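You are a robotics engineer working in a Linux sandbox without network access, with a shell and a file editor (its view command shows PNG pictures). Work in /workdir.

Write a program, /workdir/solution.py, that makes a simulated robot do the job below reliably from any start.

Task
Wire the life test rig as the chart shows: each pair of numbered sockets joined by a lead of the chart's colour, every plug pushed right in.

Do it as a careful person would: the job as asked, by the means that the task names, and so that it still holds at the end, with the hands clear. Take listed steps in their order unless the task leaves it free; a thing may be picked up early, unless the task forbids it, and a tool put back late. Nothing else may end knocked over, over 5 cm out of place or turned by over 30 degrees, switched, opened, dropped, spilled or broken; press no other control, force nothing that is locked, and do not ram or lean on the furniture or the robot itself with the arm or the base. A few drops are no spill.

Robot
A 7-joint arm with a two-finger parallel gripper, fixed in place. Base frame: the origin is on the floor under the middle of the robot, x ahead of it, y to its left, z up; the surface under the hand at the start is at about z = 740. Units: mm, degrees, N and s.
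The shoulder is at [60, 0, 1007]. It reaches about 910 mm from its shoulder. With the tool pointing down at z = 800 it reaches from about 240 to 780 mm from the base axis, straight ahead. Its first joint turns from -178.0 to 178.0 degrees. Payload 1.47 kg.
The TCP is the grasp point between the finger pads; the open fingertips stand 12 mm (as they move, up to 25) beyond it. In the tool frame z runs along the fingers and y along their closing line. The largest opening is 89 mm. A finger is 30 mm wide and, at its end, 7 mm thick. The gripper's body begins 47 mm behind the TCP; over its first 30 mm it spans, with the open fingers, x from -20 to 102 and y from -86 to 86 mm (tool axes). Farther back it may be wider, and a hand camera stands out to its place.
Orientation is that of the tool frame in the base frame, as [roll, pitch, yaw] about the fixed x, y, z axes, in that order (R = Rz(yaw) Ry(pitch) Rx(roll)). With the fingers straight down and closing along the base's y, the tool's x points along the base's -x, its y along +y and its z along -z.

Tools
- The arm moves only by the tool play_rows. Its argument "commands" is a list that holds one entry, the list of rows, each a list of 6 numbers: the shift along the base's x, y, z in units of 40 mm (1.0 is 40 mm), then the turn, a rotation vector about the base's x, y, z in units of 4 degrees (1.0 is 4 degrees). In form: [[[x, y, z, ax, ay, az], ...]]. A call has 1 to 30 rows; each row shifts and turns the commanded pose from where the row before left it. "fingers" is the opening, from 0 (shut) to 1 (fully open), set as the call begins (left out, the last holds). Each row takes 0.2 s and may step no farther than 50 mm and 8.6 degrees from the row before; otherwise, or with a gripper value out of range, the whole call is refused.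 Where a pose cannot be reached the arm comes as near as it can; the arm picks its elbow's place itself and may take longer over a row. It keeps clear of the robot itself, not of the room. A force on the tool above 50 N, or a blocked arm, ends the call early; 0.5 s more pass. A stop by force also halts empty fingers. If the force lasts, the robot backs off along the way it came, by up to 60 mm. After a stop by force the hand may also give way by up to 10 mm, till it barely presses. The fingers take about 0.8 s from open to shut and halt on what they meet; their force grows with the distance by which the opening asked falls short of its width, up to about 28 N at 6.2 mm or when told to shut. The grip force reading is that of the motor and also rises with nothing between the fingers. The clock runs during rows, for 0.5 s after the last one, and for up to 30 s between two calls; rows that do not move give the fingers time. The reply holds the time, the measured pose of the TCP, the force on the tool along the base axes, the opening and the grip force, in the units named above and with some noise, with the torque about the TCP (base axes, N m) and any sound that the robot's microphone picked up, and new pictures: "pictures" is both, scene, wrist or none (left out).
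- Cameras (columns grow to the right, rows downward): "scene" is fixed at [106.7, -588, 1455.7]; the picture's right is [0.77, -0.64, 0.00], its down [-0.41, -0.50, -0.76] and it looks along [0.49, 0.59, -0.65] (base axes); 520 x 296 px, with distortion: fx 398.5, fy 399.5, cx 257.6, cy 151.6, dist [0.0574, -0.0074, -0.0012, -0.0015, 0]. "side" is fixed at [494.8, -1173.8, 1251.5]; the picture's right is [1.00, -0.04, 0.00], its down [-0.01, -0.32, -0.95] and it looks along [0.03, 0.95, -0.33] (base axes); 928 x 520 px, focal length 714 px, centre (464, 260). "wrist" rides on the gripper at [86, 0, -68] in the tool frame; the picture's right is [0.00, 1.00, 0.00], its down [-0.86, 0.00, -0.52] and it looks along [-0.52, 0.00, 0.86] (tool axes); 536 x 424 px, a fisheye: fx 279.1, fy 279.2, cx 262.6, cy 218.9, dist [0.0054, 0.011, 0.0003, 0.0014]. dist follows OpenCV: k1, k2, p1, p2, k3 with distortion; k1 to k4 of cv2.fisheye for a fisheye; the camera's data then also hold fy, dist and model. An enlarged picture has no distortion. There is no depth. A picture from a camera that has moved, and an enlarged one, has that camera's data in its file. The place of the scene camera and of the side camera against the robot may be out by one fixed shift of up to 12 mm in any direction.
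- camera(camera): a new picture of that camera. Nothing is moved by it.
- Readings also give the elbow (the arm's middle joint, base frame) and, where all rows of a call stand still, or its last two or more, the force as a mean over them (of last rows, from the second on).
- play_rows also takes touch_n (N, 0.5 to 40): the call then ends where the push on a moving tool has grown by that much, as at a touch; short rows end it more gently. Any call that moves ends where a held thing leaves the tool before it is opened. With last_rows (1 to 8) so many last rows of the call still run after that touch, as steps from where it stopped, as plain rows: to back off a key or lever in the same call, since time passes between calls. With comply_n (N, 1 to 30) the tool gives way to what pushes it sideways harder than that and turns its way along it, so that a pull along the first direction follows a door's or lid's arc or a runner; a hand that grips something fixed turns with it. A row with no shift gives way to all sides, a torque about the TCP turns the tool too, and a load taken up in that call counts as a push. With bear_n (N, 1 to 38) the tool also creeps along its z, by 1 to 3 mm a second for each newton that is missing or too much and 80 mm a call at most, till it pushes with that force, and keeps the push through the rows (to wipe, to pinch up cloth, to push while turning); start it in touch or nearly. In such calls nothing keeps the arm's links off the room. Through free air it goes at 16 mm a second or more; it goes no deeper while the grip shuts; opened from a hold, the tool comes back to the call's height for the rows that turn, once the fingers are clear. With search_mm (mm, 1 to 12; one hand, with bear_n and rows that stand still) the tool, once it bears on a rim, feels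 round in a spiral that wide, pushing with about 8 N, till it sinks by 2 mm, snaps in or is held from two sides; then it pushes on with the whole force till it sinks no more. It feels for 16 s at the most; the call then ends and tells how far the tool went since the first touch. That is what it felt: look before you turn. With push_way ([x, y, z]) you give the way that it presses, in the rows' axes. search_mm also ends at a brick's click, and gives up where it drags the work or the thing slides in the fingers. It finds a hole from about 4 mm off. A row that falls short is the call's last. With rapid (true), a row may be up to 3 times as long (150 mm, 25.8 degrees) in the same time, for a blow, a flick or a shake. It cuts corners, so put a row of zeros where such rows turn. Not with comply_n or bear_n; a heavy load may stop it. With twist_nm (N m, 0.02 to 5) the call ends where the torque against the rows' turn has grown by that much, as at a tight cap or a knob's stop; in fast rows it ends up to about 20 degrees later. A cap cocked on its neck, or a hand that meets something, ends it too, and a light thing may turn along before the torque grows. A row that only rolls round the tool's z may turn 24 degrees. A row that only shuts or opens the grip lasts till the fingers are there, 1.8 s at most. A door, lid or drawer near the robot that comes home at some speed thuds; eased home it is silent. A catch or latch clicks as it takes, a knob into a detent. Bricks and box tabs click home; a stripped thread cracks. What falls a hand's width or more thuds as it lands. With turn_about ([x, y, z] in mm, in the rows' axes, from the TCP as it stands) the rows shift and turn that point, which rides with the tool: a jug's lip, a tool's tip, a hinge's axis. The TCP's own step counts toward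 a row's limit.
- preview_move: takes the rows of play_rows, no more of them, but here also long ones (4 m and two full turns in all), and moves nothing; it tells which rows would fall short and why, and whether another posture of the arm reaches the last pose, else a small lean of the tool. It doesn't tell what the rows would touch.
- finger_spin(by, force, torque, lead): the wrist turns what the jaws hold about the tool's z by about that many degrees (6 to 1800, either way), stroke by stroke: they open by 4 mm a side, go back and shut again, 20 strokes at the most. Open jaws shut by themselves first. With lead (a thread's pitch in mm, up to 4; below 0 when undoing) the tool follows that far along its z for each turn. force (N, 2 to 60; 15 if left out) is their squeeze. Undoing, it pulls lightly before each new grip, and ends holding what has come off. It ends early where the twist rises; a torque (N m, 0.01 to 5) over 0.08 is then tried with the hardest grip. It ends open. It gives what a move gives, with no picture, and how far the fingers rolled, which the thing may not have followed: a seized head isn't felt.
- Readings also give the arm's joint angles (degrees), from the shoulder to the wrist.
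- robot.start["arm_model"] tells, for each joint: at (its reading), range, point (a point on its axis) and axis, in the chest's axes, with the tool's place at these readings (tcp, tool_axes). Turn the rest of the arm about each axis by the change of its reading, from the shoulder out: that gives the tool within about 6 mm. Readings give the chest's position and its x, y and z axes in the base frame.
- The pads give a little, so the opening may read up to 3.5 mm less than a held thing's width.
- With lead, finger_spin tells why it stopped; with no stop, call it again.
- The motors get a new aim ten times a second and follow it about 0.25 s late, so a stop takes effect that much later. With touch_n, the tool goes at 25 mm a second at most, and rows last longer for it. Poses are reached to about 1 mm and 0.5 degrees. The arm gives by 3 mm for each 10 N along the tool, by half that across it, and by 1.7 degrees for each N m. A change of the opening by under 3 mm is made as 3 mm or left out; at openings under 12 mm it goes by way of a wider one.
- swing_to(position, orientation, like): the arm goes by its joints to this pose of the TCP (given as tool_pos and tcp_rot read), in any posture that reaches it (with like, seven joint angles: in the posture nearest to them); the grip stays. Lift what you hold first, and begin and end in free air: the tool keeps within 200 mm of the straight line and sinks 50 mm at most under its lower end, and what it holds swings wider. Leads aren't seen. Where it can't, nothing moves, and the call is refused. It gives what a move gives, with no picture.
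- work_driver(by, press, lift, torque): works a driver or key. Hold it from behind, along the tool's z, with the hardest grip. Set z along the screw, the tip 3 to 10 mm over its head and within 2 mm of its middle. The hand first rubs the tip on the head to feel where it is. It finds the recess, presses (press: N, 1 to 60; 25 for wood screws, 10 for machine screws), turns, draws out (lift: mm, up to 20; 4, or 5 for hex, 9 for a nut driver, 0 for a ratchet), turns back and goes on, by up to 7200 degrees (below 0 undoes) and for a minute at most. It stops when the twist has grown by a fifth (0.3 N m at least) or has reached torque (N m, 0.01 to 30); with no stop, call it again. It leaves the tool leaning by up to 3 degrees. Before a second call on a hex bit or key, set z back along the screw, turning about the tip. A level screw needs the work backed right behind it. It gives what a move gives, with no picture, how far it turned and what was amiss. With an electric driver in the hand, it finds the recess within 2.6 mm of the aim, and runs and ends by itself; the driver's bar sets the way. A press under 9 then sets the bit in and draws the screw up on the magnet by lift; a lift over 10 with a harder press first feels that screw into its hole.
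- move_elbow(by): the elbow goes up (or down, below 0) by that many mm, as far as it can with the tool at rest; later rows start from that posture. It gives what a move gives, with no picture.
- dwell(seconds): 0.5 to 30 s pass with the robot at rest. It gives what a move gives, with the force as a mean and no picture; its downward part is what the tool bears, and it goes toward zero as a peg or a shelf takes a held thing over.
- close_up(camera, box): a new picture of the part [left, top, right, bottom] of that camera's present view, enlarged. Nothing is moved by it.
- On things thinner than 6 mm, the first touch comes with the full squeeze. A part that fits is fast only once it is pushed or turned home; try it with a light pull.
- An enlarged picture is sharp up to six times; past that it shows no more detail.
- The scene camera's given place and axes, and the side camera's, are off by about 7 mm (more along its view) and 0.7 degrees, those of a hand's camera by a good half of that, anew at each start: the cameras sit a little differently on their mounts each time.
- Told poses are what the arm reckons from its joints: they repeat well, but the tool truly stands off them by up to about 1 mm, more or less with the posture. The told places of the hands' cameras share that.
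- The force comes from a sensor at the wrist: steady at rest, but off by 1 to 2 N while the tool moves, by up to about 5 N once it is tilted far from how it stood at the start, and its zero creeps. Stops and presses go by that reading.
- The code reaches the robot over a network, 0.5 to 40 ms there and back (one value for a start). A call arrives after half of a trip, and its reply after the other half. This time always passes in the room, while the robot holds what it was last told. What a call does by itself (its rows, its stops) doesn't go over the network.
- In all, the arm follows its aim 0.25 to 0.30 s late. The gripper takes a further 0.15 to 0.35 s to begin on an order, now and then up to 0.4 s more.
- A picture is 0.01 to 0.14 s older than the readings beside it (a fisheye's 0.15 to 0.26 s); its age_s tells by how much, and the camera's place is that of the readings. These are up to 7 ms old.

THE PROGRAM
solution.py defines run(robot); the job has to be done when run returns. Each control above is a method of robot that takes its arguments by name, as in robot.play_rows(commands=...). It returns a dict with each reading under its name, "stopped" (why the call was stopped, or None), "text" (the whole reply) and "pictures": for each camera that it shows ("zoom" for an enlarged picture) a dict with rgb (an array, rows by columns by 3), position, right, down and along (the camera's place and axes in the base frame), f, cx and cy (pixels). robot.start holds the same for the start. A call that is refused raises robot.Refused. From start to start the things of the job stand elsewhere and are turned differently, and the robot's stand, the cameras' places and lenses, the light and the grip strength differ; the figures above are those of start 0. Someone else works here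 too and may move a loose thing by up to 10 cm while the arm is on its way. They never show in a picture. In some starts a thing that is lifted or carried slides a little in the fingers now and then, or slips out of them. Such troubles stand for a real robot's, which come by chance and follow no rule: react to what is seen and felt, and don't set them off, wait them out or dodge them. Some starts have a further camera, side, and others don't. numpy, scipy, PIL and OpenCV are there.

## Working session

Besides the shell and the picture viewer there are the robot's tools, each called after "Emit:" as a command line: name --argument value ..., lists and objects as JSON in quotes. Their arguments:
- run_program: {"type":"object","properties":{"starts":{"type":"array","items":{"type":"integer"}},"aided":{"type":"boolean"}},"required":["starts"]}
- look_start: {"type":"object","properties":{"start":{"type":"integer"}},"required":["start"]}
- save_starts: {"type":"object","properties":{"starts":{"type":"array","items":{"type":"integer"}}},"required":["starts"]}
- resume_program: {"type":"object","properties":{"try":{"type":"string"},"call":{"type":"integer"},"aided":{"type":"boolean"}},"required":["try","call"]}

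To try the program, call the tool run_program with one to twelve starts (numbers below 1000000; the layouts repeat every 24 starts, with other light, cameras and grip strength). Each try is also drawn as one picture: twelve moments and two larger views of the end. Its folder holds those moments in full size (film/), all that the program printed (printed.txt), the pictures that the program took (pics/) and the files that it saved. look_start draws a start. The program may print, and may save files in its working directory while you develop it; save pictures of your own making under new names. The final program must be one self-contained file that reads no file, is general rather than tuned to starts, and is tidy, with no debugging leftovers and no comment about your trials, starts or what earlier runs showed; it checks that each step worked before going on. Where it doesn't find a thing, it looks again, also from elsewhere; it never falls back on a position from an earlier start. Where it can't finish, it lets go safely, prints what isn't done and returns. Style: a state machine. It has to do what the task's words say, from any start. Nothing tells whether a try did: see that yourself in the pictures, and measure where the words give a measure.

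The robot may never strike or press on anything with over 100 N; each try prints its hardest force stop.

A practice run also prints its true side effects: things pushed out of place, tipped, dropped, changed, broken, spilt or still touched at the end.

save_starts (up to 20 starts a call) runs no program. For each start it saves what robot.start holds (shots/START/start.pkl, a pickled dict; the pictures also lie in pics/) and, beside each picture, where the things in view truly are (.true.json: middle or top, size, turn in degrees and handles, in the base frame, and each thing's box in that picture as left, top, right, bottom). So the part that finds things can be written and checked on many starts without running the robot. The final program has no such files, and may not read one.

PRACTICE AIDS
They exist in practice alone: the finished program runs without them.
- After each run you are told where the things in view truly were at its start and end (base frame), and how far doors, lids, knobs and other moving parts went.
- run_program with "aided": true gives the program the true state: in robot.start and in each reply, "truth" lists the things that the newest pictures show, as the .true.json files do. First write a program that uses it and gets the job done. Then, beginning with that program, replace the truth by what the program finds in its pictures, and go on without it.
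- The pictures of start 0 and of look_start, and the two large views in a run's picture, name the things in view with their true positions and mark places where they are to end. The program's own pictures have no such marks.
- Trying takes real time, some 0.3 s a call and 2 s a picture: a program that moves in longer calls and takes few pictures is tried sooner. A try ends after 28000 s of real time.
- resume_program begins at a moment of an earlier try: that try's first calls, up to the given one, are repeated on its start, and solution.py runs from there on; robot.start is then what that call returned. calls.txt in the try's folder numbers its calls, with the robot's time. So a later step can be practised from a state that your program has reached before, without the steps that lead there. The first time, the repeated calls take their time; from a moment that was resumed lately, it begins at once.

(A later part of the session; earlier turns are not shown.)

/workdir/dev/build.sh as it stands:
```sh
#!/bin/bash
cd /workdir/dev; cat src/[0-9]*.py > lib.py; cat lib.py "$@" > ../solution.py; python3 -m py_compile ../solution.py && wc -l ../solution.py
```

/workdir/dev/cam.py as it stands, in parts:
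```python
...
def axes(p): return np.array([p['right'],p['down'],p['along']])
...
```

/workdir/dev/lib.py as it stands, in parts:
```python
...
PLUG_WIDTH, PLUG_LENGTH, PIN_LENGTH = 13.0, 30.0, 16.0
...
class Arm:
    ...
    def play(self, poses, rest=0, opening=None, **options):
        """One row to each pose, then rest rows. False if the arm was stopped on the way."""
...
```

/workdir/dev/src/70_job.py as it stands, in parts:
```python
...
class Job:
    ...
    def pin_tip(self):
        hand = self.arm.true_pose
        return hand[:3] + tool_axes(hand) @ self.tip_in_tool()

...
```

```bash
cd /workdir/dev && cat src/50_grasp.py src/60_arm.py src/70_job.py; cat dbg.py mkres.py t_ins.py two.py
```

```text
# ---------------------------------------------------------------- planning a grasp

FINGER_REACH = 25.0      # from the TCP to the tips of nearly shut fingers
APPROACH_OPENING = 28.0
PLUG_AHEAD = 6.0         # from the TCP to the middle of a held plug's body


def hand_outline(opening):
    """Points on the outside of the fingers, the gripper's body and its camera (tool frame)."""
    heights = np.arange(0, 72, 3.0)
    half = np.interp(heights, [0, 9, 10, 42, 45, 55, 65, 71], [7, 7, 14, 14, 17, 29, 49, 55]) + opening / 2
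    fingers = [(x, side * w, FINGER_REACH - h) for h, w in zip(heights, half)
               for x in (-15, 15) for side in (-1, 1)]
    body = itertools.product((-22, 45), (-70, 0, 70), [FINGER_REACH - 71])
    camera = itertools.product((-55, 105), (-25, 25), [FINGER_REACH - 85])
    return np.array([*fingers, *body, *camera], float)


def clearance(p, opening, chart_foot):
    """How far the hand at pose p stays from the rig and the chart."""
    def from_box(low, high):
        return np.maximum(np.array(low) - points, points - high).max(1)

    points = hand_outline(opening) @ tool_axes(p).T + p[:3]
    half = RIG_LENGTH / 2
    x, y, z = points.T
    slope = np.radians(CHART_SLOPE)
    before_chart = (np.interp(y, chart_foot[:, 1], chart_foot[:, 0]) - x) * np.sin(slope) + z * np.cos(slope)
    beside_chart = np.maximum(chart_foot[0, 1] - y, y - chart_foot[1, 1])
    return min(from_box([0, -half, -99], [RIG_DEPTH, half, RIG_HEIGHT]).min(),
               from_box([15, -half, -99], [RIG_DEPTH - 3, half, RIG_PARTS_HEIGHT]).min(),
               from_box([0, -half - 25, -99], [RIG_DEPTH, half + 25, 6]).min(),
               np.maximum(before_chart, beside_chart).min())


def grasp_pose(plug, roll, lift=0.0):
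    """The pose that takes a lying plug with its pin toward the camera's side of the hand."""
    p = pose(*plug.place, plug.heading, roll)
    axes = tool_axes(p)
    tips = 1.0 + lift + (APPROACH_OPENING / 2 + 7) * abs(np.sin(np.radians(roll)))
    depth = FINGER_REACH - (PLUG_WIDTH / 2 - tips) / -axes[2, 2]
    p[:3] -= axes @ [PLUG_AHEAD, 0, depth]
    return p


def clutter(view, shares, plug):
    """The area (mm2) of other leads where the fingers come down and close on this plug."""
    axes = turn_z(plug.heading)
    beside = np.r_[-25:-9, 10:26]
    points = plane(plug.place - [0, 0, 4], axes[:, 0], axes[:, 1], np.arange(-17, 18) - PLUG_AHEAD, beside)
    own = silhouette(view, PLUG_PARTS, plug.place, axes, view.project(points).reshape(-1, 2), 3.0) > 0.15
    return ((view.sample(sum(shares.values()), points).ravel() > 0.4) & ~own).sum()


# ---------------------------------------------------------------- the arm

class Arm:
    """Moves the hand through poses given in self.frame and keeps the latest readings."""

    ROW_TIME, MAX_ROWS, TURN_PER_ROW = 0.2, 30, 8.0

    def __init__(self, robot):
        self.robot, self.frame, self.mount = robot, Frame(), np.zeros(6)
        model = robot.start["arm_model"]
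        points, tool_z = np.array(model["point"]), np.array(model["tool_axes"])[2]
        wrist = np.array(model["tcp"]) - points[5]
        self.shoulder = points[1] + robot.start["chest position"]
        self.span = np.linalg.norm(points[3] - points[1]) + np.linalg.norm(points[5] - points[3])
        self.hand_length = wrist @ tool_z
        self.hand_offset = np.linalg.norm(wrist - self.hand_length * tool_z)
        self.reply = robot.start
        self.aim = self.start_place, self.start_axes = self.measured()
        self.start_view = View(robot.start["pictures"]["wrist"], Frame())

    def measured(self):
        """The tool's place and axes in the base frame."""
        turn = Rotation.from_euler("xyz", self.reply["tcp_rot"], degrees=True)
        return np.array(self.reply["tool_pos"], float), turn.as_matrix()

    def bearing(self, point):
        """The direction from the shoulder to point."""
        way = point[:3] - self.frame.from_base(self.shoulder)
        return np.degrees(np.arctan2(way[1], way[0]))

    def as_pose(self, place, axes):
        """The pose in self.frame, with the heading unwound as the last joint is."""
        upright = self.frame.axes.T @ axes * [1, -1, -1]
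        heading, pitch, roll = Rotation.from_matrix(upright).as_euler("ZYX", degrees=True)
        point = self.frame.from_base(place)
        wound = self.bearing(point) - self.reply["joint angles"][6]
        return pose(*point, wound + wrap(heading - wound), roll, -pitch)

    @property
    def pose(self):
        return self.as_pose(*self.aim)

    @property
    def true_pose(self):
        return self.as_pose(*self.measured())

    @property
    def force(self):
        return np.array(self.reply["ft_force"]) @ self.frame.axes

    @property
    def width(self):
        return self.reply["width"]

    def unwound(self, p):
        """Pose p with the heading that keeps the last joint inside its range."""
        bearing = self.bearing(p)
        return pose(*p[:3], bearing + wrap(p[3] - bearing), *p[4:])

    def spare_reach(self, p):
        along = tool_axes(p)[:, 2]
        way = p[:3] - self.frame.from_base(self.shoulder)
        outward = way - (way @ along) * along
        wrist = way - self.hand_length * along - self.hand_offset * outward / np.linalg.norm(outward)
        return self.span - np.linalg.norm(wrist)

    def within_reach(self, p):
        """Pose p, leant outward as far as it takes to reach it."""
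        side = np.radians(self.bearing(p) - p[3])
        for lean in range(0, 70, 2):
            leant = p + pose(0, 0, 0, 0, lean * np.sin(side), lean * np.cos(side))
            if self.spare_reach(leant) > 20:
                break
        return leant

    def play(self, poses, rest=0, opening=None, **options):
        """One row to each pose, then rest rows. False if the arm was stopped on the way."""
        if opening is not None:
            options["fingers"] = opening / FULL_OPENING
        aims = [(self.frame.to_base(p[:3]), self.frame.axes @ tool_axes(p)) for p in poses]
        aims += [aims[-1] if aims else self.aim] * rest
        for first in range(0, len(aims), self.MAX_ROWS):
            rows = []
            for place, axes in aims[first:first + self.MAX_ROWS]:
                turn = Rotation.from_matrix(axes @ self.aim[1].T).as_rotvec(degrees=True)
                rows.append([*((place - self.aim[0]) / 40).tolist(), *(turn / 4).tolist()])
                self.aim = place, axes
            self.reply = self.robot.play_rows(commands=[rows], **options)
            if self.reply["stopped"]:
                self.aim = self.measured()
                return False
        return True

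    def move(self, *waypoints, speed=200.0, rest=0, **options):
        """Go through the waypoints in straight lines, easing in and out at each."""
        poses, start = [], self.pose
        for end in map(self.unwound, waypoints):
            change = end - start
            rows = max(np.linalg.norm(change[:3]) / (speed * self.ROW_TIME),
                       (abs(change[3]) + np.linalg.norm(change[4:])) / self.TURN_PER_ROW)
            shares = np.cumsum([0.5] + [1.0] * int(rows) + [0.5])
            poses += [start + change * share / shares[-1] for share in shares]
            start = end
        return self.play(poses, rest, **options)

    def swing(self, p):
        """Go by the joints to pose p, with the elbow straight above the arm."""
        p = self.unwound(p)
        bearing = self.bearing(p)
        place, axes = self.frame.to_base(p[:3]), self.frame.axes @ tool_axes(p)
        self.reply = self.robot.swing_to(
            position=place.tolist(),
            orientation=Rotation.from_matrix(axes).as_euler("xyz", degrees=True).tolist(),
            like=[float(bearing + self.frame.yaw), 10, 0, 100, 0, 70, float(bearing - p[3])])
        self.aim = self.measured() if self.reply["stopped"] else (place, axes)

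    def picture(self, camera="wrist"):
        return self.robot.camera(camera=camera)["pictures"][camera]

    def view(self):
        return View(self.picture(), self.frame, self.mount)

    def close_view(self, point, half_size):
        """An enlarged view about point, half_size pixels of the wrist picture each way."""
        p = self.true_pose
        tool_point = (point - p[:3]) @ tool_axes(p)
        u, v = self.start_view.project(self.start_place + self.start_axes @ tool_point)
        box = [int(u - half_size), int(v - half_size), int(u + half_size), int(v + half_size)]
        return View(self.robot.close_up(camera="wrist", box=box)["pictures"]["zoom"], self.frame, self.mount)


# ---------------------------------------------------------------- the job

TRAVEL_HEIGHT = 135.0    # the empty hand clears the rig
HANG_HEIGHT = 430.0      # a lead hanging from the hand clears the rig
LAY_LINE = -85.0         # where a lead's free end is laid down before the panel
BEHIND_RIG = (RIG_DEPTH, 450, -560, 560)
BEFORE_RIG = (-260, -5, -480, 560)


class Job:
    """The state machine: each state is a method that returns the next one."""

    def __init__(self, robot):
        self.arm = Arm(robot)
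        self.links = []
        self.done = []

    def run(self):
        state = self.find_rig
        while state:
            state = state()

    def hop(self, p, **options):
        """Take the empty hand over everything to pose p."""
        arm, here = self.arm, self.arm.pose
        waypoints = [arm.within_reach(pose(*q[:2], TRAVEL_HEIGHT, *q[3:]))
                     for q in (here, p) if q[2] < TRAVEL_HEIGHT]
        return arm.move(*waypoints, p, rest=2, **options)

    def find_rig(self):
        arm = self.arm
        pictures = arm.robot.start["pictures"]
        arm.frame = guess_rig([pictures["scene"], pictures["wrist"]])
        shoulder = arm.frame.from_base(arm.shoulder)
        self.side = 1 if shoulder[1] < 0 else -1
        arm.swing(camera_at(-170, shoulder[1] + self.side * 0.3 * (-84 - shoulder[0]), 320, 180))
        arm.play([], rest=2)
        view = arm.view()
        match = match_socket_row(view)
        arm.frame = arm.frame.moved(*match)
        self.table = table_colour(view)
        return self.calibrate

    def calibrate(self):
        arm, pictures = self.arm, []
        for y, heading in ((230, 160), (300, 90), (-120, 90), (120, -90), (-300, -90), (-230, -160)):
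            arm.move(camera_at(-125, self.side * y, 190, self.side * heading), rest=2)
            pictures.append(arm.picture())
        arm.frame, arm.mount = fit_rig_and_mount(pictures, arm.frame)
        return self.touch_table

    def touch_table(self):
        arm = self.arm
        spot = pose(LAY_LINE, -self.side * 120, FINGER_REACH, -self.side * 90)
        arm.move(spot + pose(0, 0, 12), rest=1, opening=PLUG_WIDTH)
        arm.move(spot - pose(0, 0, 12), speed=6, touch_n=3)
        arm.frame = arm.frame.moved([0, 0, arm.true_pose[2] - FINGER_REACH - 0.2], 0)
        arm.move(spot + pose(0, 0, 150), opening=FULL_OPENING)
        return self.read_chart

    def read_chart(self):
        arm = self.arm
        arm.move(camera_at(20, 0, 300, -self.side * 160, -30), rest=2)
        view = arm.view()
        self.chart_foot = find_chart_foot(view, self.table)
        links = read_chart(view, self.chart_foot, self.table)
        self.links = sorted(links, key=lambda link: -link[2])
        arm.swing(camera_at(100, -self.side * 200, 300, 0, 16))
        return self.choose_link

    def choose_link(self):
        todo = [link for link in self.links if link not in self.done]
        if not todo:
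            return self.park
        self.link = todo[0]
        self.colour, self.first_in = self.link[0], False
        return self.find_first_plug

    @property
    def socket(self):
        return socket_place(self.link[1] if self.first_in else self.link[2])

    def sight_plugs(self, area):
        view = self.arm.view()
        shares = colour_shares(view.rgb, self.table)
        plugs = find_plugs(view, shares[self.colour], self.colour, area)
        for plug in plugs:
            plug.clutter = clutter(view, shares, plug)
        return plugs

    def plan_grasp(self, plug):
        """The cost and pose of the most upright grasp that fits, or None."""
        for roll in sorted(range(-24, 25, 2), key=abs):
            p = grasp_pose(plug, roll, 3.3 if plug.clutter > 25 and abs(roll) < 8 else 0.0)
            room = clearance(p, APPROACH_OPENING, self.chart_foot)
            if room > 4 and self.arm.spare_reach(p) > 8:
                return abs(roll) / 4 + min(plug.clutter / 40, 5) + max(0, 15 - room) / 10 + plug.misfit * 10, p
        return None

    def choose_plug(self, plugs):
        plans = [(plan[0], i) for i, plug in enumerate(plugs) if (plan := self.plan_grasp(plug))]
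        self.plug = plugs[min(plans)[1]] if plans else None
        return self.plug

    def find_first_plug(self):
        arm, plugs = self.arm, []
        for y in sorted((-200, 200), key=lambda y: abs(y - arm.pose[1])):
            self.hop(arm.within_reach(camera_at(190, y, 300, 0, 16)), opening=FULL_OPENING)
            plugs += self.sight_plugs(BEHIND_RIG)
        return self.look_closely if self.choose_plug(distinct(plugs)) else self.park

    def find_second_plug(self):
        self.hop(camera_at(LAY_LINE, self.laid_at + 50, 260, 90), opening=FULL_OPENING)
        return self.look_closely if self.choose_plug(self.sight_plugs(BEFORE_RIG)) else self.park

    def look_closely(self):
        arm, before = self.arm, self.plug
        p = self.plan_grasp(before)[1]
        self.hop(arm.within_reach(p + pose(0, 0, 60)), opening=APPROACH_OPENING)
        x, y, _ = before.place
        if not self.choose_plug(self.sight_plugs((x - 15, x + 15, y - 15, y + 15))):
            return self.find_second_plug if self.first_in else self.find_first_plug
        return self.grasp

    def grasp(self):
        arm = self.arm
        p = self.plan_grasp(self.plug)[1]
        arm.move(p + pose(0, 0, 20), rest=1)
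        arm.move(p, speed=25, rest=1, touch_n=5)
        arm.play([], rest=4, opening=0)
        self.grip = np.array([PLUG_AHEAD, (self.plug.place - arm.true_pose[:3]) @ tool_axes(p)[:, 2], 0.0])
        if abs(arm.width - PLUG_WIDTH) > 1.5:
            arm.play([], rest=4, opening=APPROACH_OPENING)
            return self.find_second_plug if self.first_in else self.find_first_plug
        self.grip, misfit = self.see_grip((0, 300, 300))
        return self.bring_plug if self.first_in else self.carry_lead

    def see_grip(self, trust):
        hand = self.arm.true_pose
        view = self.arm.close_view(hand[:3] + tool_axes(hand) @ [PLUG_AHEAD + 6, 0, 20], 75)
        return fit_held_plug(view, colour_shares(view.rgb, self.table)[self.colour], hand, self.grip, trust)

    def carry_lead(self):
        arm, here = self.arm, self.arm.pose
        y = self.laid_at = min(self.socket[1] + 250, RIG_LENGTH / 2 + 20)
        lift = [arm.within_reach(pose(*here[:2], z, here[3])) for z in (TRAVEL_HEIGHT, HANG_HEIGHT)]
        arm.move(here + pose(0, 0, 30), *lift, speed=130)
        arm.move(arm.within_reach(pose(LAY_LINE, y + 25, HANG_HEIGHT, -90)), speed=130, rest=3)
        lay = [arm.within_reach(pose(LAY_LINE, y + along, z, -90))
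               for along, z in ((25, 335), (-40, 275), (-140, 190), (-230, 110), (-285, 80))]
        arm.move(*lay, speed=130)
        return self.check_grip

    def bring_plug(self):
        arm, here = self.arm, self.arm.pose
        arm.move(pose(*here[:2], 80, *here[3:]),
                 pose(LAY_LINE - 25, (here[1] + self.socket[1]) / 2, 80, arm.unwound(here)[3] / 2), speed=120)
        return self.check_grip

    def check_grip(self):
        self.arm.move(pose(-55, self.socket[1], 80), speed=120, rest=2)
        seen, misfit = self.see_grip((0, 0, 0))
        return self.insert

    def tip_in_tool(self):
        pitch = np.radians(self.grip[2])
        reach = PLUG_LENGTH / 2 + PIN_LENGTH
        return np.array([self.grip[0] + reach * np.cos(pitch), 0, self.grip[1] - reach * np.sin(pitch)])

    def pin_tip(self):
        hand = self.arm.true_pose
        return hand[:3] + tool_axes(hand) @ self.tip_in_tool()

    def insert(self):
        arm = self.arm
        level = pose(*self.socket, 0, 0, -self.grip[2])
        level[:3] -= tool_axes(level) @ self.tip_in_tool()
        arm.move(level - pose(10, 0, 0), speed=80)
        arm.move(level - pose(3, 0, 0), speed=25, rest=1)
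        arm.play([], rest=4, bear_n=18, search_mm=4, push_way=arm.frame.axes[:, 0].tolist())
        home = self.pin_tip()[0] > PIN_LENGTH - 2.5
        return self.release if home else self.park

    def release(self):
        arm = self.arm
        arm.play([], rest=3, opening=APPROACH_OPENING)
        arm.move(arm.pose + pose(-2, 0, 40), speed=100)
        if not self.first_in:
            self.first_in = True
            return self.find_second_plug
        self.done.append(self.link)
        return self.choose_link

    def park(self):
        arm = self.arm
        arm.play([], rest=3, opening=APPROACH_OPENING)
        self.hop(pose(-50, 0, 300))
        arm.picture()
        return None


def run(robot):
    Job(robot).run()


# ======== development hooks
import pickle as _pk, time as _tm
np.set_printoptions(precision=1,suppress=True,linewidth=200)
_LOG=[]; _OUT=[]
def _say(*a): _OUT.append(' '.join(str(x) for x in a))
class _Rob:
    def __init__(s,r): s._r=r; s.start=r.start; s.Refused=r.Refused; s.n=0; s.job=None
    def __getattr__(s,k):
        f=getattr(s._r,k)
        def g(**kw):
            r=f(**kw); s.n+=1; j=s.job
            e=dict(n=s.n,call=k,kw=kw,state=getattr(j,'_state',''),reply={a:b for a,b in r.items() if a!='pictures'},
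                   pics={c:{a:b for a,b in p.items() if a!='rgb'} for c,p in r.get('pictures',{}).items()},
                   frame=(j.arm.frame.origin,j.arm.frame.yaw),mount=j.arm.mount,hand=j.arm.true_pose,
                   job={a:getattr(j,a,None) for a in ('table','colour','grip','link','first_in','chart_foot')})
            _LOG.append(e)
            if r.get('stopped') or r.get('heard'): _say('   #%d'%s.n,(r.get('stopped') or '')[:90],'|',r.get('heard'),r.get('the tool went since the first touch',''),r.get('mean force',''))
            return r
        return g
_sg=Job.see_grip
def _see(self,*a):
    r=_sg(self,*a); _say('   grip seen',r[0],'misfit %.3f'%r[1],'exp',self.grip); return r
Job.see_grip=_see
def run(robot):
    rob=_Rob(robot); job=Job(rob); rob.job=job; state=job.find_rig; t0=_tm.time(); brief=[]
    try:
        while state:
            name=job._state=state.__name__; n=rob.n; state=state(); a=job.arm; x=''
            if name in('find_first_plug','find_second_plug','look_closely') and job.plug: x=f'{job.colour} {job.plug.place} h={job.plug.heading:.0f} mis={job.plug.misfit:.2f} clut={job.plug.clutter} plan={job.plan_grasp(job.plug)}'
            if name=='grasp': x=f'w={a.width} at {a.true_pose} f={a.force}'
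            if name=='insert': x=f'tip-sock {job.pin_tip()-job.socket} pose {a.true_pose[3:]} f={a.force} w={a.width}'
            if name=='choose_link': x=str(getattr(job,'link',''))
            if name=='touch_table': x=f'{a.frame.origin} {a.frame.yaw:.2f} {a.mount}'
            _say(f'#{n+1}-{rob.n} t={a.reply["time_s"]:.0f} {name} {x}', 'J',np.round(a.reply['joint angles']).astype(int)[[0,2,6]] if name in('grasp','insert') else '')
            brief.append(name)
            if len(job.done)>=_MAXLINKS and state and state.__name__=='choose_link': state=job.park
    finally:
        open('trace.txt','w').write('\n'.join(_OUT)); _pk.dump(_LOG,open('calls.pkl','wb'))
        import collections
        print('done',len(job.done),dict(collections.Counter(brief)) if len(brief)!=4+8*13+2 else 'clean','real %.0f s'%(_tm.time()-t0))
_MAXLINKS=99
import sys,pickle,numpy as np
R,n=sys.argv[1],int(sys.argv[2])
e=[e for e in pickle.load(open(f'/workdir/runs/{R}/calls.pkl','rb')) if e['n']==n][0]
import json
st=pickle.load(open(f'/workdir/shots/{int(R.split("start")[1])%24}/start.pkl','rb'))
w={k:(v.tolist() if hasattr(v,'tolist') else v) for k,v in st['pictures']['wrist'].items() if k!='rgb'}; w['rgb']=None
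L=lambda v: f'np.array({v.tolist()})' if isinstance(v,np.ndarray) else repr(v)
print(f'''
def resumed(robot):
    rob=_Rob(robot); real=robot.start
    rob.start=dict(real,arm_model={st['arm_model']},pictures=dict(wrist={w}),tool_pos={st['tool_pos']},tcp_rot={st['tcp_rot']})
    job=Job(rob); rob.job=job; a=job.arm; a.reply=real; a.aim=a.measured()
    a.frame=Frame({L(e['frame'][0])},{e['frame'][1]}); a.mount={L(e['mount'])}''')
for k,v in e['job'].items(): print(f'    job.{k}={L(v)}')
print('    return job')
def run(robot):
    np.set_printoptions(precision=2)
    job=resumed(robot); arm=job.arm
    level = pose(*job.socket); level[:3] -= tool_axes(level) @ job.tip_in_tool()
    def st(t):
        r=arm.reply; print(t,'tip',job.pin_tip()-job.socket,'ang',arm.true_pose[3:],'f',arm.force,'tq',np.array(r['wrist_torque'])@arm.frame.axes,r.get('heard') or '',(r['stopped'] or '')[15:50])
    ex=arm.frame.axes[:,0].tolist()
    def back():
        arm.move(level-pose(16,0,0),speed=20); st('out'); arm.move(level-pose(3,0,0),speed=25,rest=1)
    def find():
        arm.play([],rest=4,bear_n=6,search_mm=4,push_way=ex); st('s6')
        p=pose(*job.pin_tip()); p[:3]-=tool_axes(p)@job.tip_in_tool(); return p
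    p=find(); arm.move(p,rest=1); st('lev')
    arm.move(p+pose(20,0,0),speed=8,comply_n=1.5,touch_n=28); st('comply'); arm.aim=arm.measured()
    back()
    p=find()
    for i in range(9):
        f=arm.force; p=p+pose(2.5,0.35*f[1],0.3*f[2]); arm.move(p,rest=1); st(f'own {p[:3]-level[:3]}')
        if arm.reply.get('heard') or arm.force[0]<-25: break
    back()
_MAXLINKS=2
```

```bash
cd /workdir/dev && python3 - <<'E'
import re
s=open('src/70_job.py').read()
s=s.replace("""        arm.play([], rest=4, bear_n=18, search_mm=4, push_way=arm.frame.axes[:, 0].tolist())
        home = self.pin_tip()[0] > PIN_LENGTH - 2.5
        return self.release if home else self.park
""","""        for force in (28, 36):
            arm.play([], rest=4, bear_n=force, search_mm=4, push_way=arm.frame.axes[:, 0].tolist())
            if arm.reply.get("heard") and "snap" in arm.reply["heard"]:
                return self.release
        return self.release
""")
open('src/70_job.py','w').write(s)
E
./build.sh dbg.py; ls ../runs; cat ../runs/014_start7/trace.txt; ls ../runs/014_start7
```

```text
906 ../solution.py
003_start0
004_start0
005_start0
006_start0
007_start0
008_start0
009_start0
010_start0
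011_start0
011_start16
012_start10
012_start12
012_start15
012_start21
012_start4
012_start6
012_start7
012_start8
013_start0
014_start0
014_start10
014_start4
014_start7
015_start0
016_start0
#1-3 t=8 find_rig  J 
#4-15 t=30 calibrate  J 
   #17 stopped in row 12: the force on the tool changed by as much as was asked; the commanded po | None  
#16-18 t=38 touch_table [452.   15.1 740.2] 0.89 [-1.5  2.6  0.7  0.5  0.3  0.2] J 
#19-21 t=46 read_chart  J 
#22-21 t=46 choose_link ('yellow', 14, 16) J 
#22-25 t=52 find_first_plug yellow [182.1 -40.6   6.5] h=88 mis=0.02 clut=0 plan=(np.float64(0.24299262077711653), array([181.9, -46.6,  26. ,  88.3,   0. ,   0. ])) J 
#26-27 t=57 look_closely yellow [182.5 -40.9   6.5] h=88 mis=0.04 clut=0 plan=(np.float64(0.3854108871639778), array([182.3, -46.9,  26. ,  88.2,   0. ,   0. ])) J 
   grip seen [ 7.7 20.2 -0. ] misfit 0.026 exp [ 6.  20.2  0. ]
#28-31 t=63 grasp w=12.7 at [182.3 -47.1  26.7  88.1   0.2   0. ] f=[0.  0.  0.1] J [  3  -7 -96]
   #33  | thud  [0.13, -0.14, -0.29]
#32-34 t=81 carry_lead  J 
   grip seen [ 3.3 26.3 -8.1] misfit 0.013 exp [ 7.7 20.2 -0. ]
#35-36 t=84 check_grip  J 
   #39 stopped in row 4: it sank and bears again, or is held from two sides; the commanded pose i | snap [6.5, -0.1, 0.8] [-6.72, 0.29, 1.3]
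#37-39 t=94 insert tip-sock [15.8 -0.3 -0.4] pose [-0.4  0.8 -2. ] f=[-1.2 -0.2 -0.7] w=13.3 J [-22 -17 -45]
#40-41 t=97 release  J 
#42-43 t=101 find_second_plug yellow [-77.8 -95.1   6.5] h=66 mis=0.03 clut=0 plan=(np.float64(0.5202365555180831), array([ -80.3, -100.6,   26. ,   65.7,    0. ,    0. ])) J 
#44-45 t=104 look_closely yellow [-77.8 -94.4   6.5] h=66 mis=0.04 clut=0 plan=(np.float64(0.6349700652275013), array([-80.2, -99.9,  26. ,  65.9,   0. ,   0. ])) J 
   grip seen [ 6.1 20.1 -0. ] misfit 0.021 exp [ 6.  20.1  0. ]
#46-49 t=110 grasp w=13.3 at [-79.2 -99.6  26.6  65.7   0.2  -0.1] f=[-0.1 -0.3  0.2] J [ -7  -9 -81]
#50-50 t=113 bring_plug  J 
   grip seen [ 1.2 26.8 -8.3] misfit 0.013 exp [ 6.1 20.1 -0. ]
#51-52 t=116 check_grip  J 
   #55 stopped in row 4: it sank and bears again, or is held from two sides; the commanded pose i | snap [6.3, 0.2, 0.4] [-5.97, -0.66, 0.79]
#53-55 t=124 insert tip-sock [16.2 -0.  -0.3] pose [-0.3  0.1 -1.6] f=[-1.5 -0.6 -0.3] w=13.3 J [-18 -11 -33]
#56-57 t=127 release  J 
#58-57 t=127 choose_link ('red', 12, 15) J 
#58-61 t=134 find_first_plug red [184.5 253.5   6.5] h=-96 mis=0.01 clut=0 plan=(np.float64(0.11311249934303837), array([185.2, 259.4,  26. , -96.2,   0. ,   0. ])) J 
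#62-63 t=139 look_closely red [184.2 253.1   6.5] h=-96 mis=0.02 clut=0 plan=(np.float64(0.23180560914676618), array([184.9, 259. ,  26. , -96.4,   0. ,   0. ])) J 
   grip seen [ 6.7 19.  -0. ] misfit 0.020 exp [ 6. 19.  0.]
#64-67 t=145 grasp w=12.7 at [185.  259.1  25.5 -96.1  -0.1   0.2] f=[ 0.1 -0.4  0.1] J [ 25   1 122]
#68-70 t=161 carry_lead  J 
   grip seen [ 2.  25.2 -7.6] misfit 0.016 exp [ 6.7 19.  -0. ]
#71-72 t=165 check_grip  J 
   #75 stopped in row 4: it sank and bears again, or is held from two sides; the commanded pose i | None [8.3, 0.3, 1.4] [-8.94, -0.52, 1.43]
#73-75 t=174 insert tip-sock [11.7 -0.  -1.2] pose [-0.9 -0.1 -3.7] f=[-0.8 -0.3 -0.7] w=13.3 J [ -3 -31 -43]
#76-78 t=179 park  J calls.pkl
calls.txt
film
film.png
pics
printed.txt
solution.py
trace.txt
```

View /workdir/start0/pics/000_scene.png

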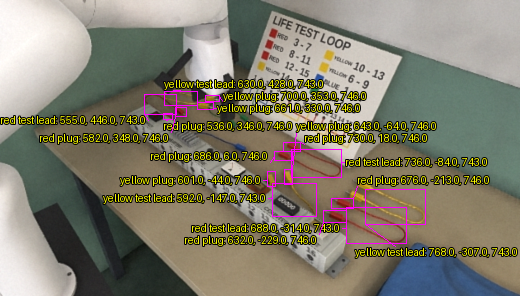

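Emit:
run_program --starts '[0,4,7,10,12,21]'

```text
start 0: the program ran to its end; ended at 705 s after 315 calls; force stops 0; side effects: none; picture: runs/017_start0/film.png
truly, at the start (base frame, mm): red test lead middle [555.0, 446.0, 743.0]; red plug middle [536.0, 346.0, 746.0], turned -178.0 degrees; red plug middle [582.0, 348.0, 746.0], turned -178.0 degrees; red test lead middle [736.0, -84.0, 743.0]; red plug middle [686.0, 6.0, 746.0], turned 16.0 degrees; red plug middle [730.0, 18.0, 746.0], turned 16.0 degrees; red test lead middle [688.0, -314.0, 743.0]; red plug middle [632.0, -229.0, 746.0], turned 20.0 degrees; red plug middle [676.0, -213.0, 746.0], turned 20.0 degrees; yellow test lead middle [630.0, 428.0, 743.0]; yellow plug middle [661.0, 330.0, 746.0], turned -150.0 degrees; yellow plug middle [700.0, 353.0, 746.0], turned -150.0 degrees; yellow test lead middle [592.0, -147.0, 743.0]; yellow plug middle [601.0, -44.0, 746.0], turned -26.0 degrees; yellow plug middle [643.0, -64.0, 746.0], turned -26.0 degrees; yellow test lead middle [768.0, -307.0, 743.0]
truly, at the end (base frame, mm): red test lead middle [395.0, 171.0, 751.0]; red plug middle [433.0, 259.0, 762.0], turned -84.0 degrees; red plug middle [451.0, 92.0, 762.0], turned -84.0 degrees; red test lead middle [434.0, -172.0, 749.0]; red plug middle [488.0, -242.0, 762.0], turned -84.0 degrees; red plug middle [474.0, -117.0, 762.0], turned -84.0 degrees; red test lead middle [369.0, -21.0, 750.0]; red plug middle [456.0, 50.0, 762.0], turned -84.0 degrees; red plug middle [470.0, -75.0, 762.0], turned -84.0 degrees; yellow test lead middle [360.0, 58.0, 750.0]; yellow plug middle [460.0, 8.0, 762.0], turned -84.0 degrees; yellow plug middle [447.0, 133.0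, 762.0], turned -84.0 degrees; yellow test lead middle [380.0, -112.0, 748.0]; yellow plug middle [465.0, -34.0, 762.0], turned -84.0 degrees; yellow plug middle [479.0, -159.0, 762.0], turned -84.0 degrees; yellow test lead middle [453.0, -226.0, 748.0]
done 8 {'find_rig': 1, 'calibrate': 1, 'touch_table': 1, 'read_chart': 1, 'choose_link': 9, 'find_first_plug': 8, 'look_closely': 16, 'grasp': 16, 'carry_lead': 8, 'check_grip': 16, 'insert': 16, 'release': 16, 'find_second_plug': 8, 'bring_plug': 8, 'park': 1} real 801 s

start 4: the program ran to its end; ended at 611 s after 284 calls; force stops 0; side effects: none; picture: runs/017_start4/film.png
truly, at the start (base frame, mm): red test lead middle [600.0, 362.0, 743.0]; red plug middle [603.0, 260.0, 746.0], turned -165.0 degrees; red plug middle [647.0, 271.0, 746.0], turned -165.0 degrees; red test lead middle [731.0, -181.0, 743.0]; red plug middle [679.0, -93.0, 746.0], turned 18.0 degrees; red plug middle [722.0, -79.0, 746.0], turned 18.0 degrees; red test lead middle [647.0, -328.0, 743.0]; red plug middle [580.0, -252.0, 746.0], turned 28.0 degrees; red plug middle [620.0, -230.0, 746.0], turned 28.0 degrees; yellow test lead middle [703.0, 404.0, 743.0]; yellow plug middle [701.0, 302.0, 746.0], turned -168.0 degrees; yellow plug middle [746.0, 312.0, 746.0], turned -168.0 degrees; yellow test lead middle [605.0, -158.0, 743.0]; yellow plug middle [593.0, -57.0, 746.0], turned -6.0 degrees; yellow plug middle [638.0, -62.0, 746.0], turned -6.0 degrees; yellow test lead middle [691.0, -344.0, 744.0]
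truly, at the end (base frame, mm): red test lead middle [410.0, -194.0, 752.0]; red plug middle [455.0, -136.0, 762.0], turned -90.0 degrees; red plug middle [455.0, -262.0, 762.0], turned -90.0 degrees; red test lead middle [409.0, -23.0, 752.0]; red plug middle [455.0, -94.0, 762.0], turned -90.0 degrees; red plug middle [456.0, 32.0, 762.0], turned -90.0 degrees; red test lead middle [368.0, 157.0, 750.0]; red plug middle [457.0, 242.0, 762.0], turned -90.0 degrees; red plug middle [456.0, 74.0, 762.0], turned -90.0 degrees; yellow test lead middle [362.0, 53.0, 748.0]; yellow plug middle [456.0, -10.0, 762.0], turned -90.0 degrees; yellow plug middle [456.0, 116.0, 762.0], turned -90.0 degrees; yellow test lead middle [358.0, -262.0, 749.0]; yellow plug middle [455.0, -220.0, 762.0], turned -90.0 degrees; yellow plug middle [455.0, -304.0, 762.0], turned -90.0 degrees; yellow test lead middle [360.0, -112.0, 748.0]
done 7 {'find_rig': 1, 'calibrate': 1, 'touch_table': 1, 'read_chart': 1, 'choose_link': 8, 'find_first_plug': 8, 'look_closely': 14, 'grasp': 14, 'carry_lead': 7, 'check_grip': 14, 'insert': 14, 'release': 14, 'find_second_plug': 7, 'bring_plug': 7, 'park': 1} real 707 s

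start 7: the program ran to its end; ended at 640 s after 285 calls; force stops 0; side effects: none; picture: runs/017_start7/film.png
truly, at the start (base frame, mm): red test lead middle [606.0, 364.0, 743.0]; red plug middle [585.0, 267.0, 746.0], turned 174.0 degrees; red plug middle [631.0, 263.0, 746.0], turned 175.0 degrees; red test lead middle [601.0, -190.0, 743.0]; red plug middle [564.0, -92.0, 746.0], turned -1.0 degrees; red plug middle [610.0, -93.0, 746.0], turned -1.0 degrees; red test lead middle [578.0, -350.0, 743.0]; red plug middle [588.0, -249.0, 746.0], turned -19.0 degrees; red plug middle [632.0, -263.0, 746.0], turned -18.0 degrees; yellow test lead middle [550.0, 445.0, 743.0]; yellow plug middle [560.0, 343.0, 746.0], turned -161.0 degrees; yellow plug middle [604.0, 358.0, 747.0], turned -161.0 degrees; yellow test lead middle [610.0, -112.0, 743.0]; yellow plug middle [589.0, -13.0, 746.0], turned -1.0 degrees; yellow plug middle [635.0, -13.0, 746.0], turned -1.0 degrees; yellow test lead middle [747.0, -316.0, 743.0]
truly, at the end (base frame, mm): red test lead middle [397.0, -195.0, 753.0]; red plug middle [447.0, -132.0, 762.0], turned -89.0 degrees; red plug middle [448.0, -258.0, 762.0], turned -89.0 degrees; red test lead middle [353.0, 158.0, 751.0]; red plug middle [441.0, 246.0, 762.0], turned -89.0 degrees; red plug middle [444.0, 78.0, 762.0], turned -65.0 degrees; red test lead middle [352.0, -28.0, 749.0]; red plug middle [444.0, 36.0, 762.0], turned -89.0 degrees; red plug middle [446.0, -90.0, 762.0], turned -89.0 degrees; yellow test lead middle [349.0, 55.0, 750.0]; yellow plug middle [445.0, -6.0, 762.0], turned -89.0 degrees; yellow plug middle [443.0, 120.0, 762.0], turned -89.0 degrees; yellow test lead middle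 [353.0, -260.0, 748.0]; yellow plug middle [448.0, -216.0, 762.0], turned -89.0 degrees; yellow plug middle [450.0, -300.0, 762.0], turned -89.0 degrees; yellow test lead middle [408.0, -102.0, 748.0]
done 7 {'find_rig': 1, 'calibrate': 1, 'touch_table': 1, 'read_chart': 1, 'choose_link': 8, 'find_first_plug': 8, 'look_closely': 14, 'grasp': 14, 'carry_lead': 7, 'check_grip': 14, 'insert': 14, 'release': 14, 'find_second_plug': 7, 'bring_plug': 7, 'park': 1} real 720 s

start 10: the program ran to its end; ended at 690 s after 316 calls; force stops 0; side effects: none; picture: runs/017_start10/film.png
truly, at the start (base frame, mm): red test lead middle [562.0, 462.0, 743.0]; red plug middle [588.0, 361.0, 746.0], turned -145.0 degrees; red plug middle [626.0, 387.0, 746.0], turned -145.0 degrees; red test lead middle [746.0, -30.0, 743.0]; red plug middle [705.0, 64.0, 746.0], turned 11.0 degrees; red plug middle [750.0, 72.0, 746.0], turned 11.0 degrees; red test lead middle [681.0, -238.0, 743.0]; red plug middle [626.0, -157.0, 746.0], turned 31.0 degrees; red plug middle [667.0, -134.0, 746.0], turned 28.0 degrees; yellow test lead middle [725.0, 474.0, 743.0]; yellow plug middle [726.0, 372.0, 746.0], turned -166.0 degrees; yellow plug middle [771.0, 382.0, 746.0], turned -166.0 degrees; yellow test lead middle [609.0, -97.0, 743.0]; yellow plug middle [607.0, 4.0, 746.0], turned -12.0 degrees; yellow plug middle [653.0, -3.0, 746.0], turned -11.0 degrees; yellow test lead middle [739.0, -306.0, 743.0]
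truly, at the end (base frame, mm): red test lead middle [410.0, 242.0, 751.0]; red plug middle [471.0, 317.0, 762.0], turned -87.0 degrees; red plug middle [480.0, 149.0, 762.0], turned -87.0 degrees; red test lead middle [449.0, -121.0, 752.0]; red plug middle [498.0, -187.0, 762.0], turned -87.0 degrees; red plug middle [491.0, -61.0, 762.0], turned -87.0 degrees; red test lead middle [392.0, 44.0, 750.0]; red plug middle [482.0, 107.0, 762.0], turned -87.0 degrees; red plug middle [489.0, -19.0, 762.0], turned -87.0 degrees; yellow test lead middle [387.0, 120.0, 749.0]; yellow plug middle [485.0, 65.0, 762.0], turned -87.0 degrees; yellow plug middle [478.0, 191.0, 762.0], turned -87.0 degrees; yellow test lead middle [402.0, -192.0, 748.0]; yellow plug middle [496.0, -145.0, 762.0], turned -87.0 degrees; yellow plug middle [500.0, -229.0, 762.0], turned -87.0 degrees; yellow test lead middle [396.0, -43.0, 748.0]
done 8 {'find_rig': 1, 'calibrate': 1, 'touch_table': 1, 'read_chart': 1, 'choose_link': 9, 'find_first_plug': 8, 'look_closely': 16, 'grasp': 16, 'carry_lead': 8, 'check_grip': 16, 'insert': 16, 'release': 16, 'find_second_plug': 8, 'bring_plug': 8, 'park': 1} real 805 s

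start 12: the program ran to its end; ended at 376 s after 173 calls; force stops 0; side effects: none; picture: runs/017_start12/film.png
truly, at the start (base frame, mm): red test lead middle [618.0, 439.0, 744.0]; red plug middle [562.0, 354.0, 746.0], turned 159.0 degrees; red plug middle [605.0, 338.0, 746.0], turned 160.0 degrees; red test lead middle [705.0, -126.0, 744.0]; red plug middle [692.0, -20.0, 746.0], turned -2.0 degrees; red plug middle [738.0, -35.0, 746.0], turned -2.0 degrees; red test lead middle [628.0, -253.0, 743.0]; red plug middle [595.0, -157.0, 746.0], turned 6.0 degrees; red plug middle [641.0, -152.0, 746.0], turned 6.0 degrees; yellow test lead middle [647.0, 462.0, 743.0]; yellow plug middle [644.0, 359.0, 747.0], turned -169.0 degrees; yellow plug middle [689.0, 368.0, 746.0], turned -169.0 degrees; yellow test lead middle [678.0, -136.0, 744.0]; yellow plug middle [613.0, -61.0, 746.0], turned 26.0 degrees; yellow plug middle [650.0, -36.0, 747.0], turned 27.0 degrees; yellow test lead middle [747.0, -298.0, 743.0]
truly, at the end (base frame, mm): red test lead middle [651.0, 424.0, 743.0]; red plug middle [570.0, 355.0, 746.0], turned 140.0 degrees; red plug middle [610.0, 337.0, 746.0], turned 137.0 degrees; red test lead middle [425.0, -96.0, 748.0]; red plug middle [478.0, -168.0, 762.0], turned -85.0 degrees; red plug middle [468.0, -42.0, 762.0], turned -85.0 degrees; red test lead middle [365.0, 54.0, 750.0]; red plug middle [453.0, 125.0, 762.0], turned -85.0 degrees; red plug middle [464.0, 0.0, 762.0], turned -85.0 degrees; yellow test lead middle [400.0, -16.0, 749.0]; yellow plug middle [461.0, 42.0, 762.0], turned -85.0 degrees; yellow plug middle [471.0, -84.0, 762.0], turned -85.0 degrees; yellow test lead middle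 [702.0, -90.0, 746.0]; yellow plug middle [612.0, -67.0, 746.0], turned -93.0 degrees; yellow plug middle [618.0, -38.0, 747.0], turned -132.0 degrees; yellow test lead middle [443.0, -151.0, 748.0]
done 4 {'find_rig': 1, 'calibrate': 1, 'touch_table': 1, 'read_chart': 1, 'choose_link': 5, 'find_first_plug': 5, 'look_closely': 8, 'grasp': 8, 'carry_lead': 4, 'check_grip': 8, 'insert': 8, 'release': 8, 'find_second_plug': 4, 'bring_plug': 4, 'park': 1} real 416 s

start 21: the program ran to its end; ended at 666 s after 300 calls; force stops 3, the hardest at 68 N; side effects: none; picture: runs/017_start21/film.png
truly, at the start (base frame, mm): red test lead middle [605.0, 522.0, 743.0]; red plug middle [564.0, 429.0, 746.0], turned 169.0 degrees; red plug middle [609.0, 420.0, 746.0], turned 169.0 degrees; red test lead middle [700.0, -59.0, 743.0]; red plug middle [692.0, 43.0, 746.0], turned -9.0 degrees; red plug middle [737.0, 36.0, 746.0], turned -9.0 degrees; red test lead middle [589.0, -210.0, 743.0]; red plug middle [597.0, -109.0, 746.0], turned -17.0 degrees; red plug middle [641.0, -123.0, 746.0], turned -17.0 degrees; yellow test lead middle [692.0, 476.0, 743.0]; yellow plug middle [712.0, 376.0, 746.0], turned -156.0 degrees; yellow plug middle [753.0, 394.0, 746.0], turned -156.0 degrees; yellow test lead middle [575.0, -18.0, 743.0]; yellow plug middle [580.0, 85.0, 746.0], turned -18.0 degrees; yellow plug middle [624.0, 70.0, 746.0], turned -18.0 degrees; yellow test lead middle [720.0, -267.0, 743.0]
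truly, at the end (base frame, mm): red test lead middle [409.0, 79.0, 751.0]; red plug middle [454.0, 139.0, 762.0], turned -88.0 degrees; red plug middle [459.0, 13.0, 762.0], turned -88.0 degrees; red test lead middle [418.0, -81.0, 748.0]; red plug middle [465.0, -155.0, 762.0], turned -88.0 degrees; red plug middle [460.0, -29.0, 762.0], turned -88.0 degrees; red test lead middle [360.0, 260.0, 750.0]; red plug middle [443.0, 348.0, 762.0], turned -88.0 degrees; red plug middle [452.0, 181.0, 762.0], turned -88.0 degrees; yellow test lead middle [359.0, 155.0, 748.0]; yellow plug middle [456.0, 97.0, 762.0], turned -88.0 degrees; yellow plug middle [451.0, 223.0, 762.0], turned -88.0 degrees; yellow test lead middle [366.0, -14.0, 748.0]; yellow plug middle [457.0, 55.0, 762.0], turned -88.0 degrees; yellow plug middle [461.0, -71.0, 762.0], turned -88.0 degrees; yellow test lead middle [431.0, -137.0, 748.0]
done 7 {'find_rig': 1, 'calibrate': 1, 'touch_table': 1, 'read_chart': 1, 'choose_link': 8, 'find_first_plug': 8, 'look_closely': 15, 'grasp': 15, 'carry_lead': 8, 'check_grip': 15, 'insert': 15, 'release': 15, 'find_second_plug': 8, 'bring_plug': 7, 'park': 1} real 766 s
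```

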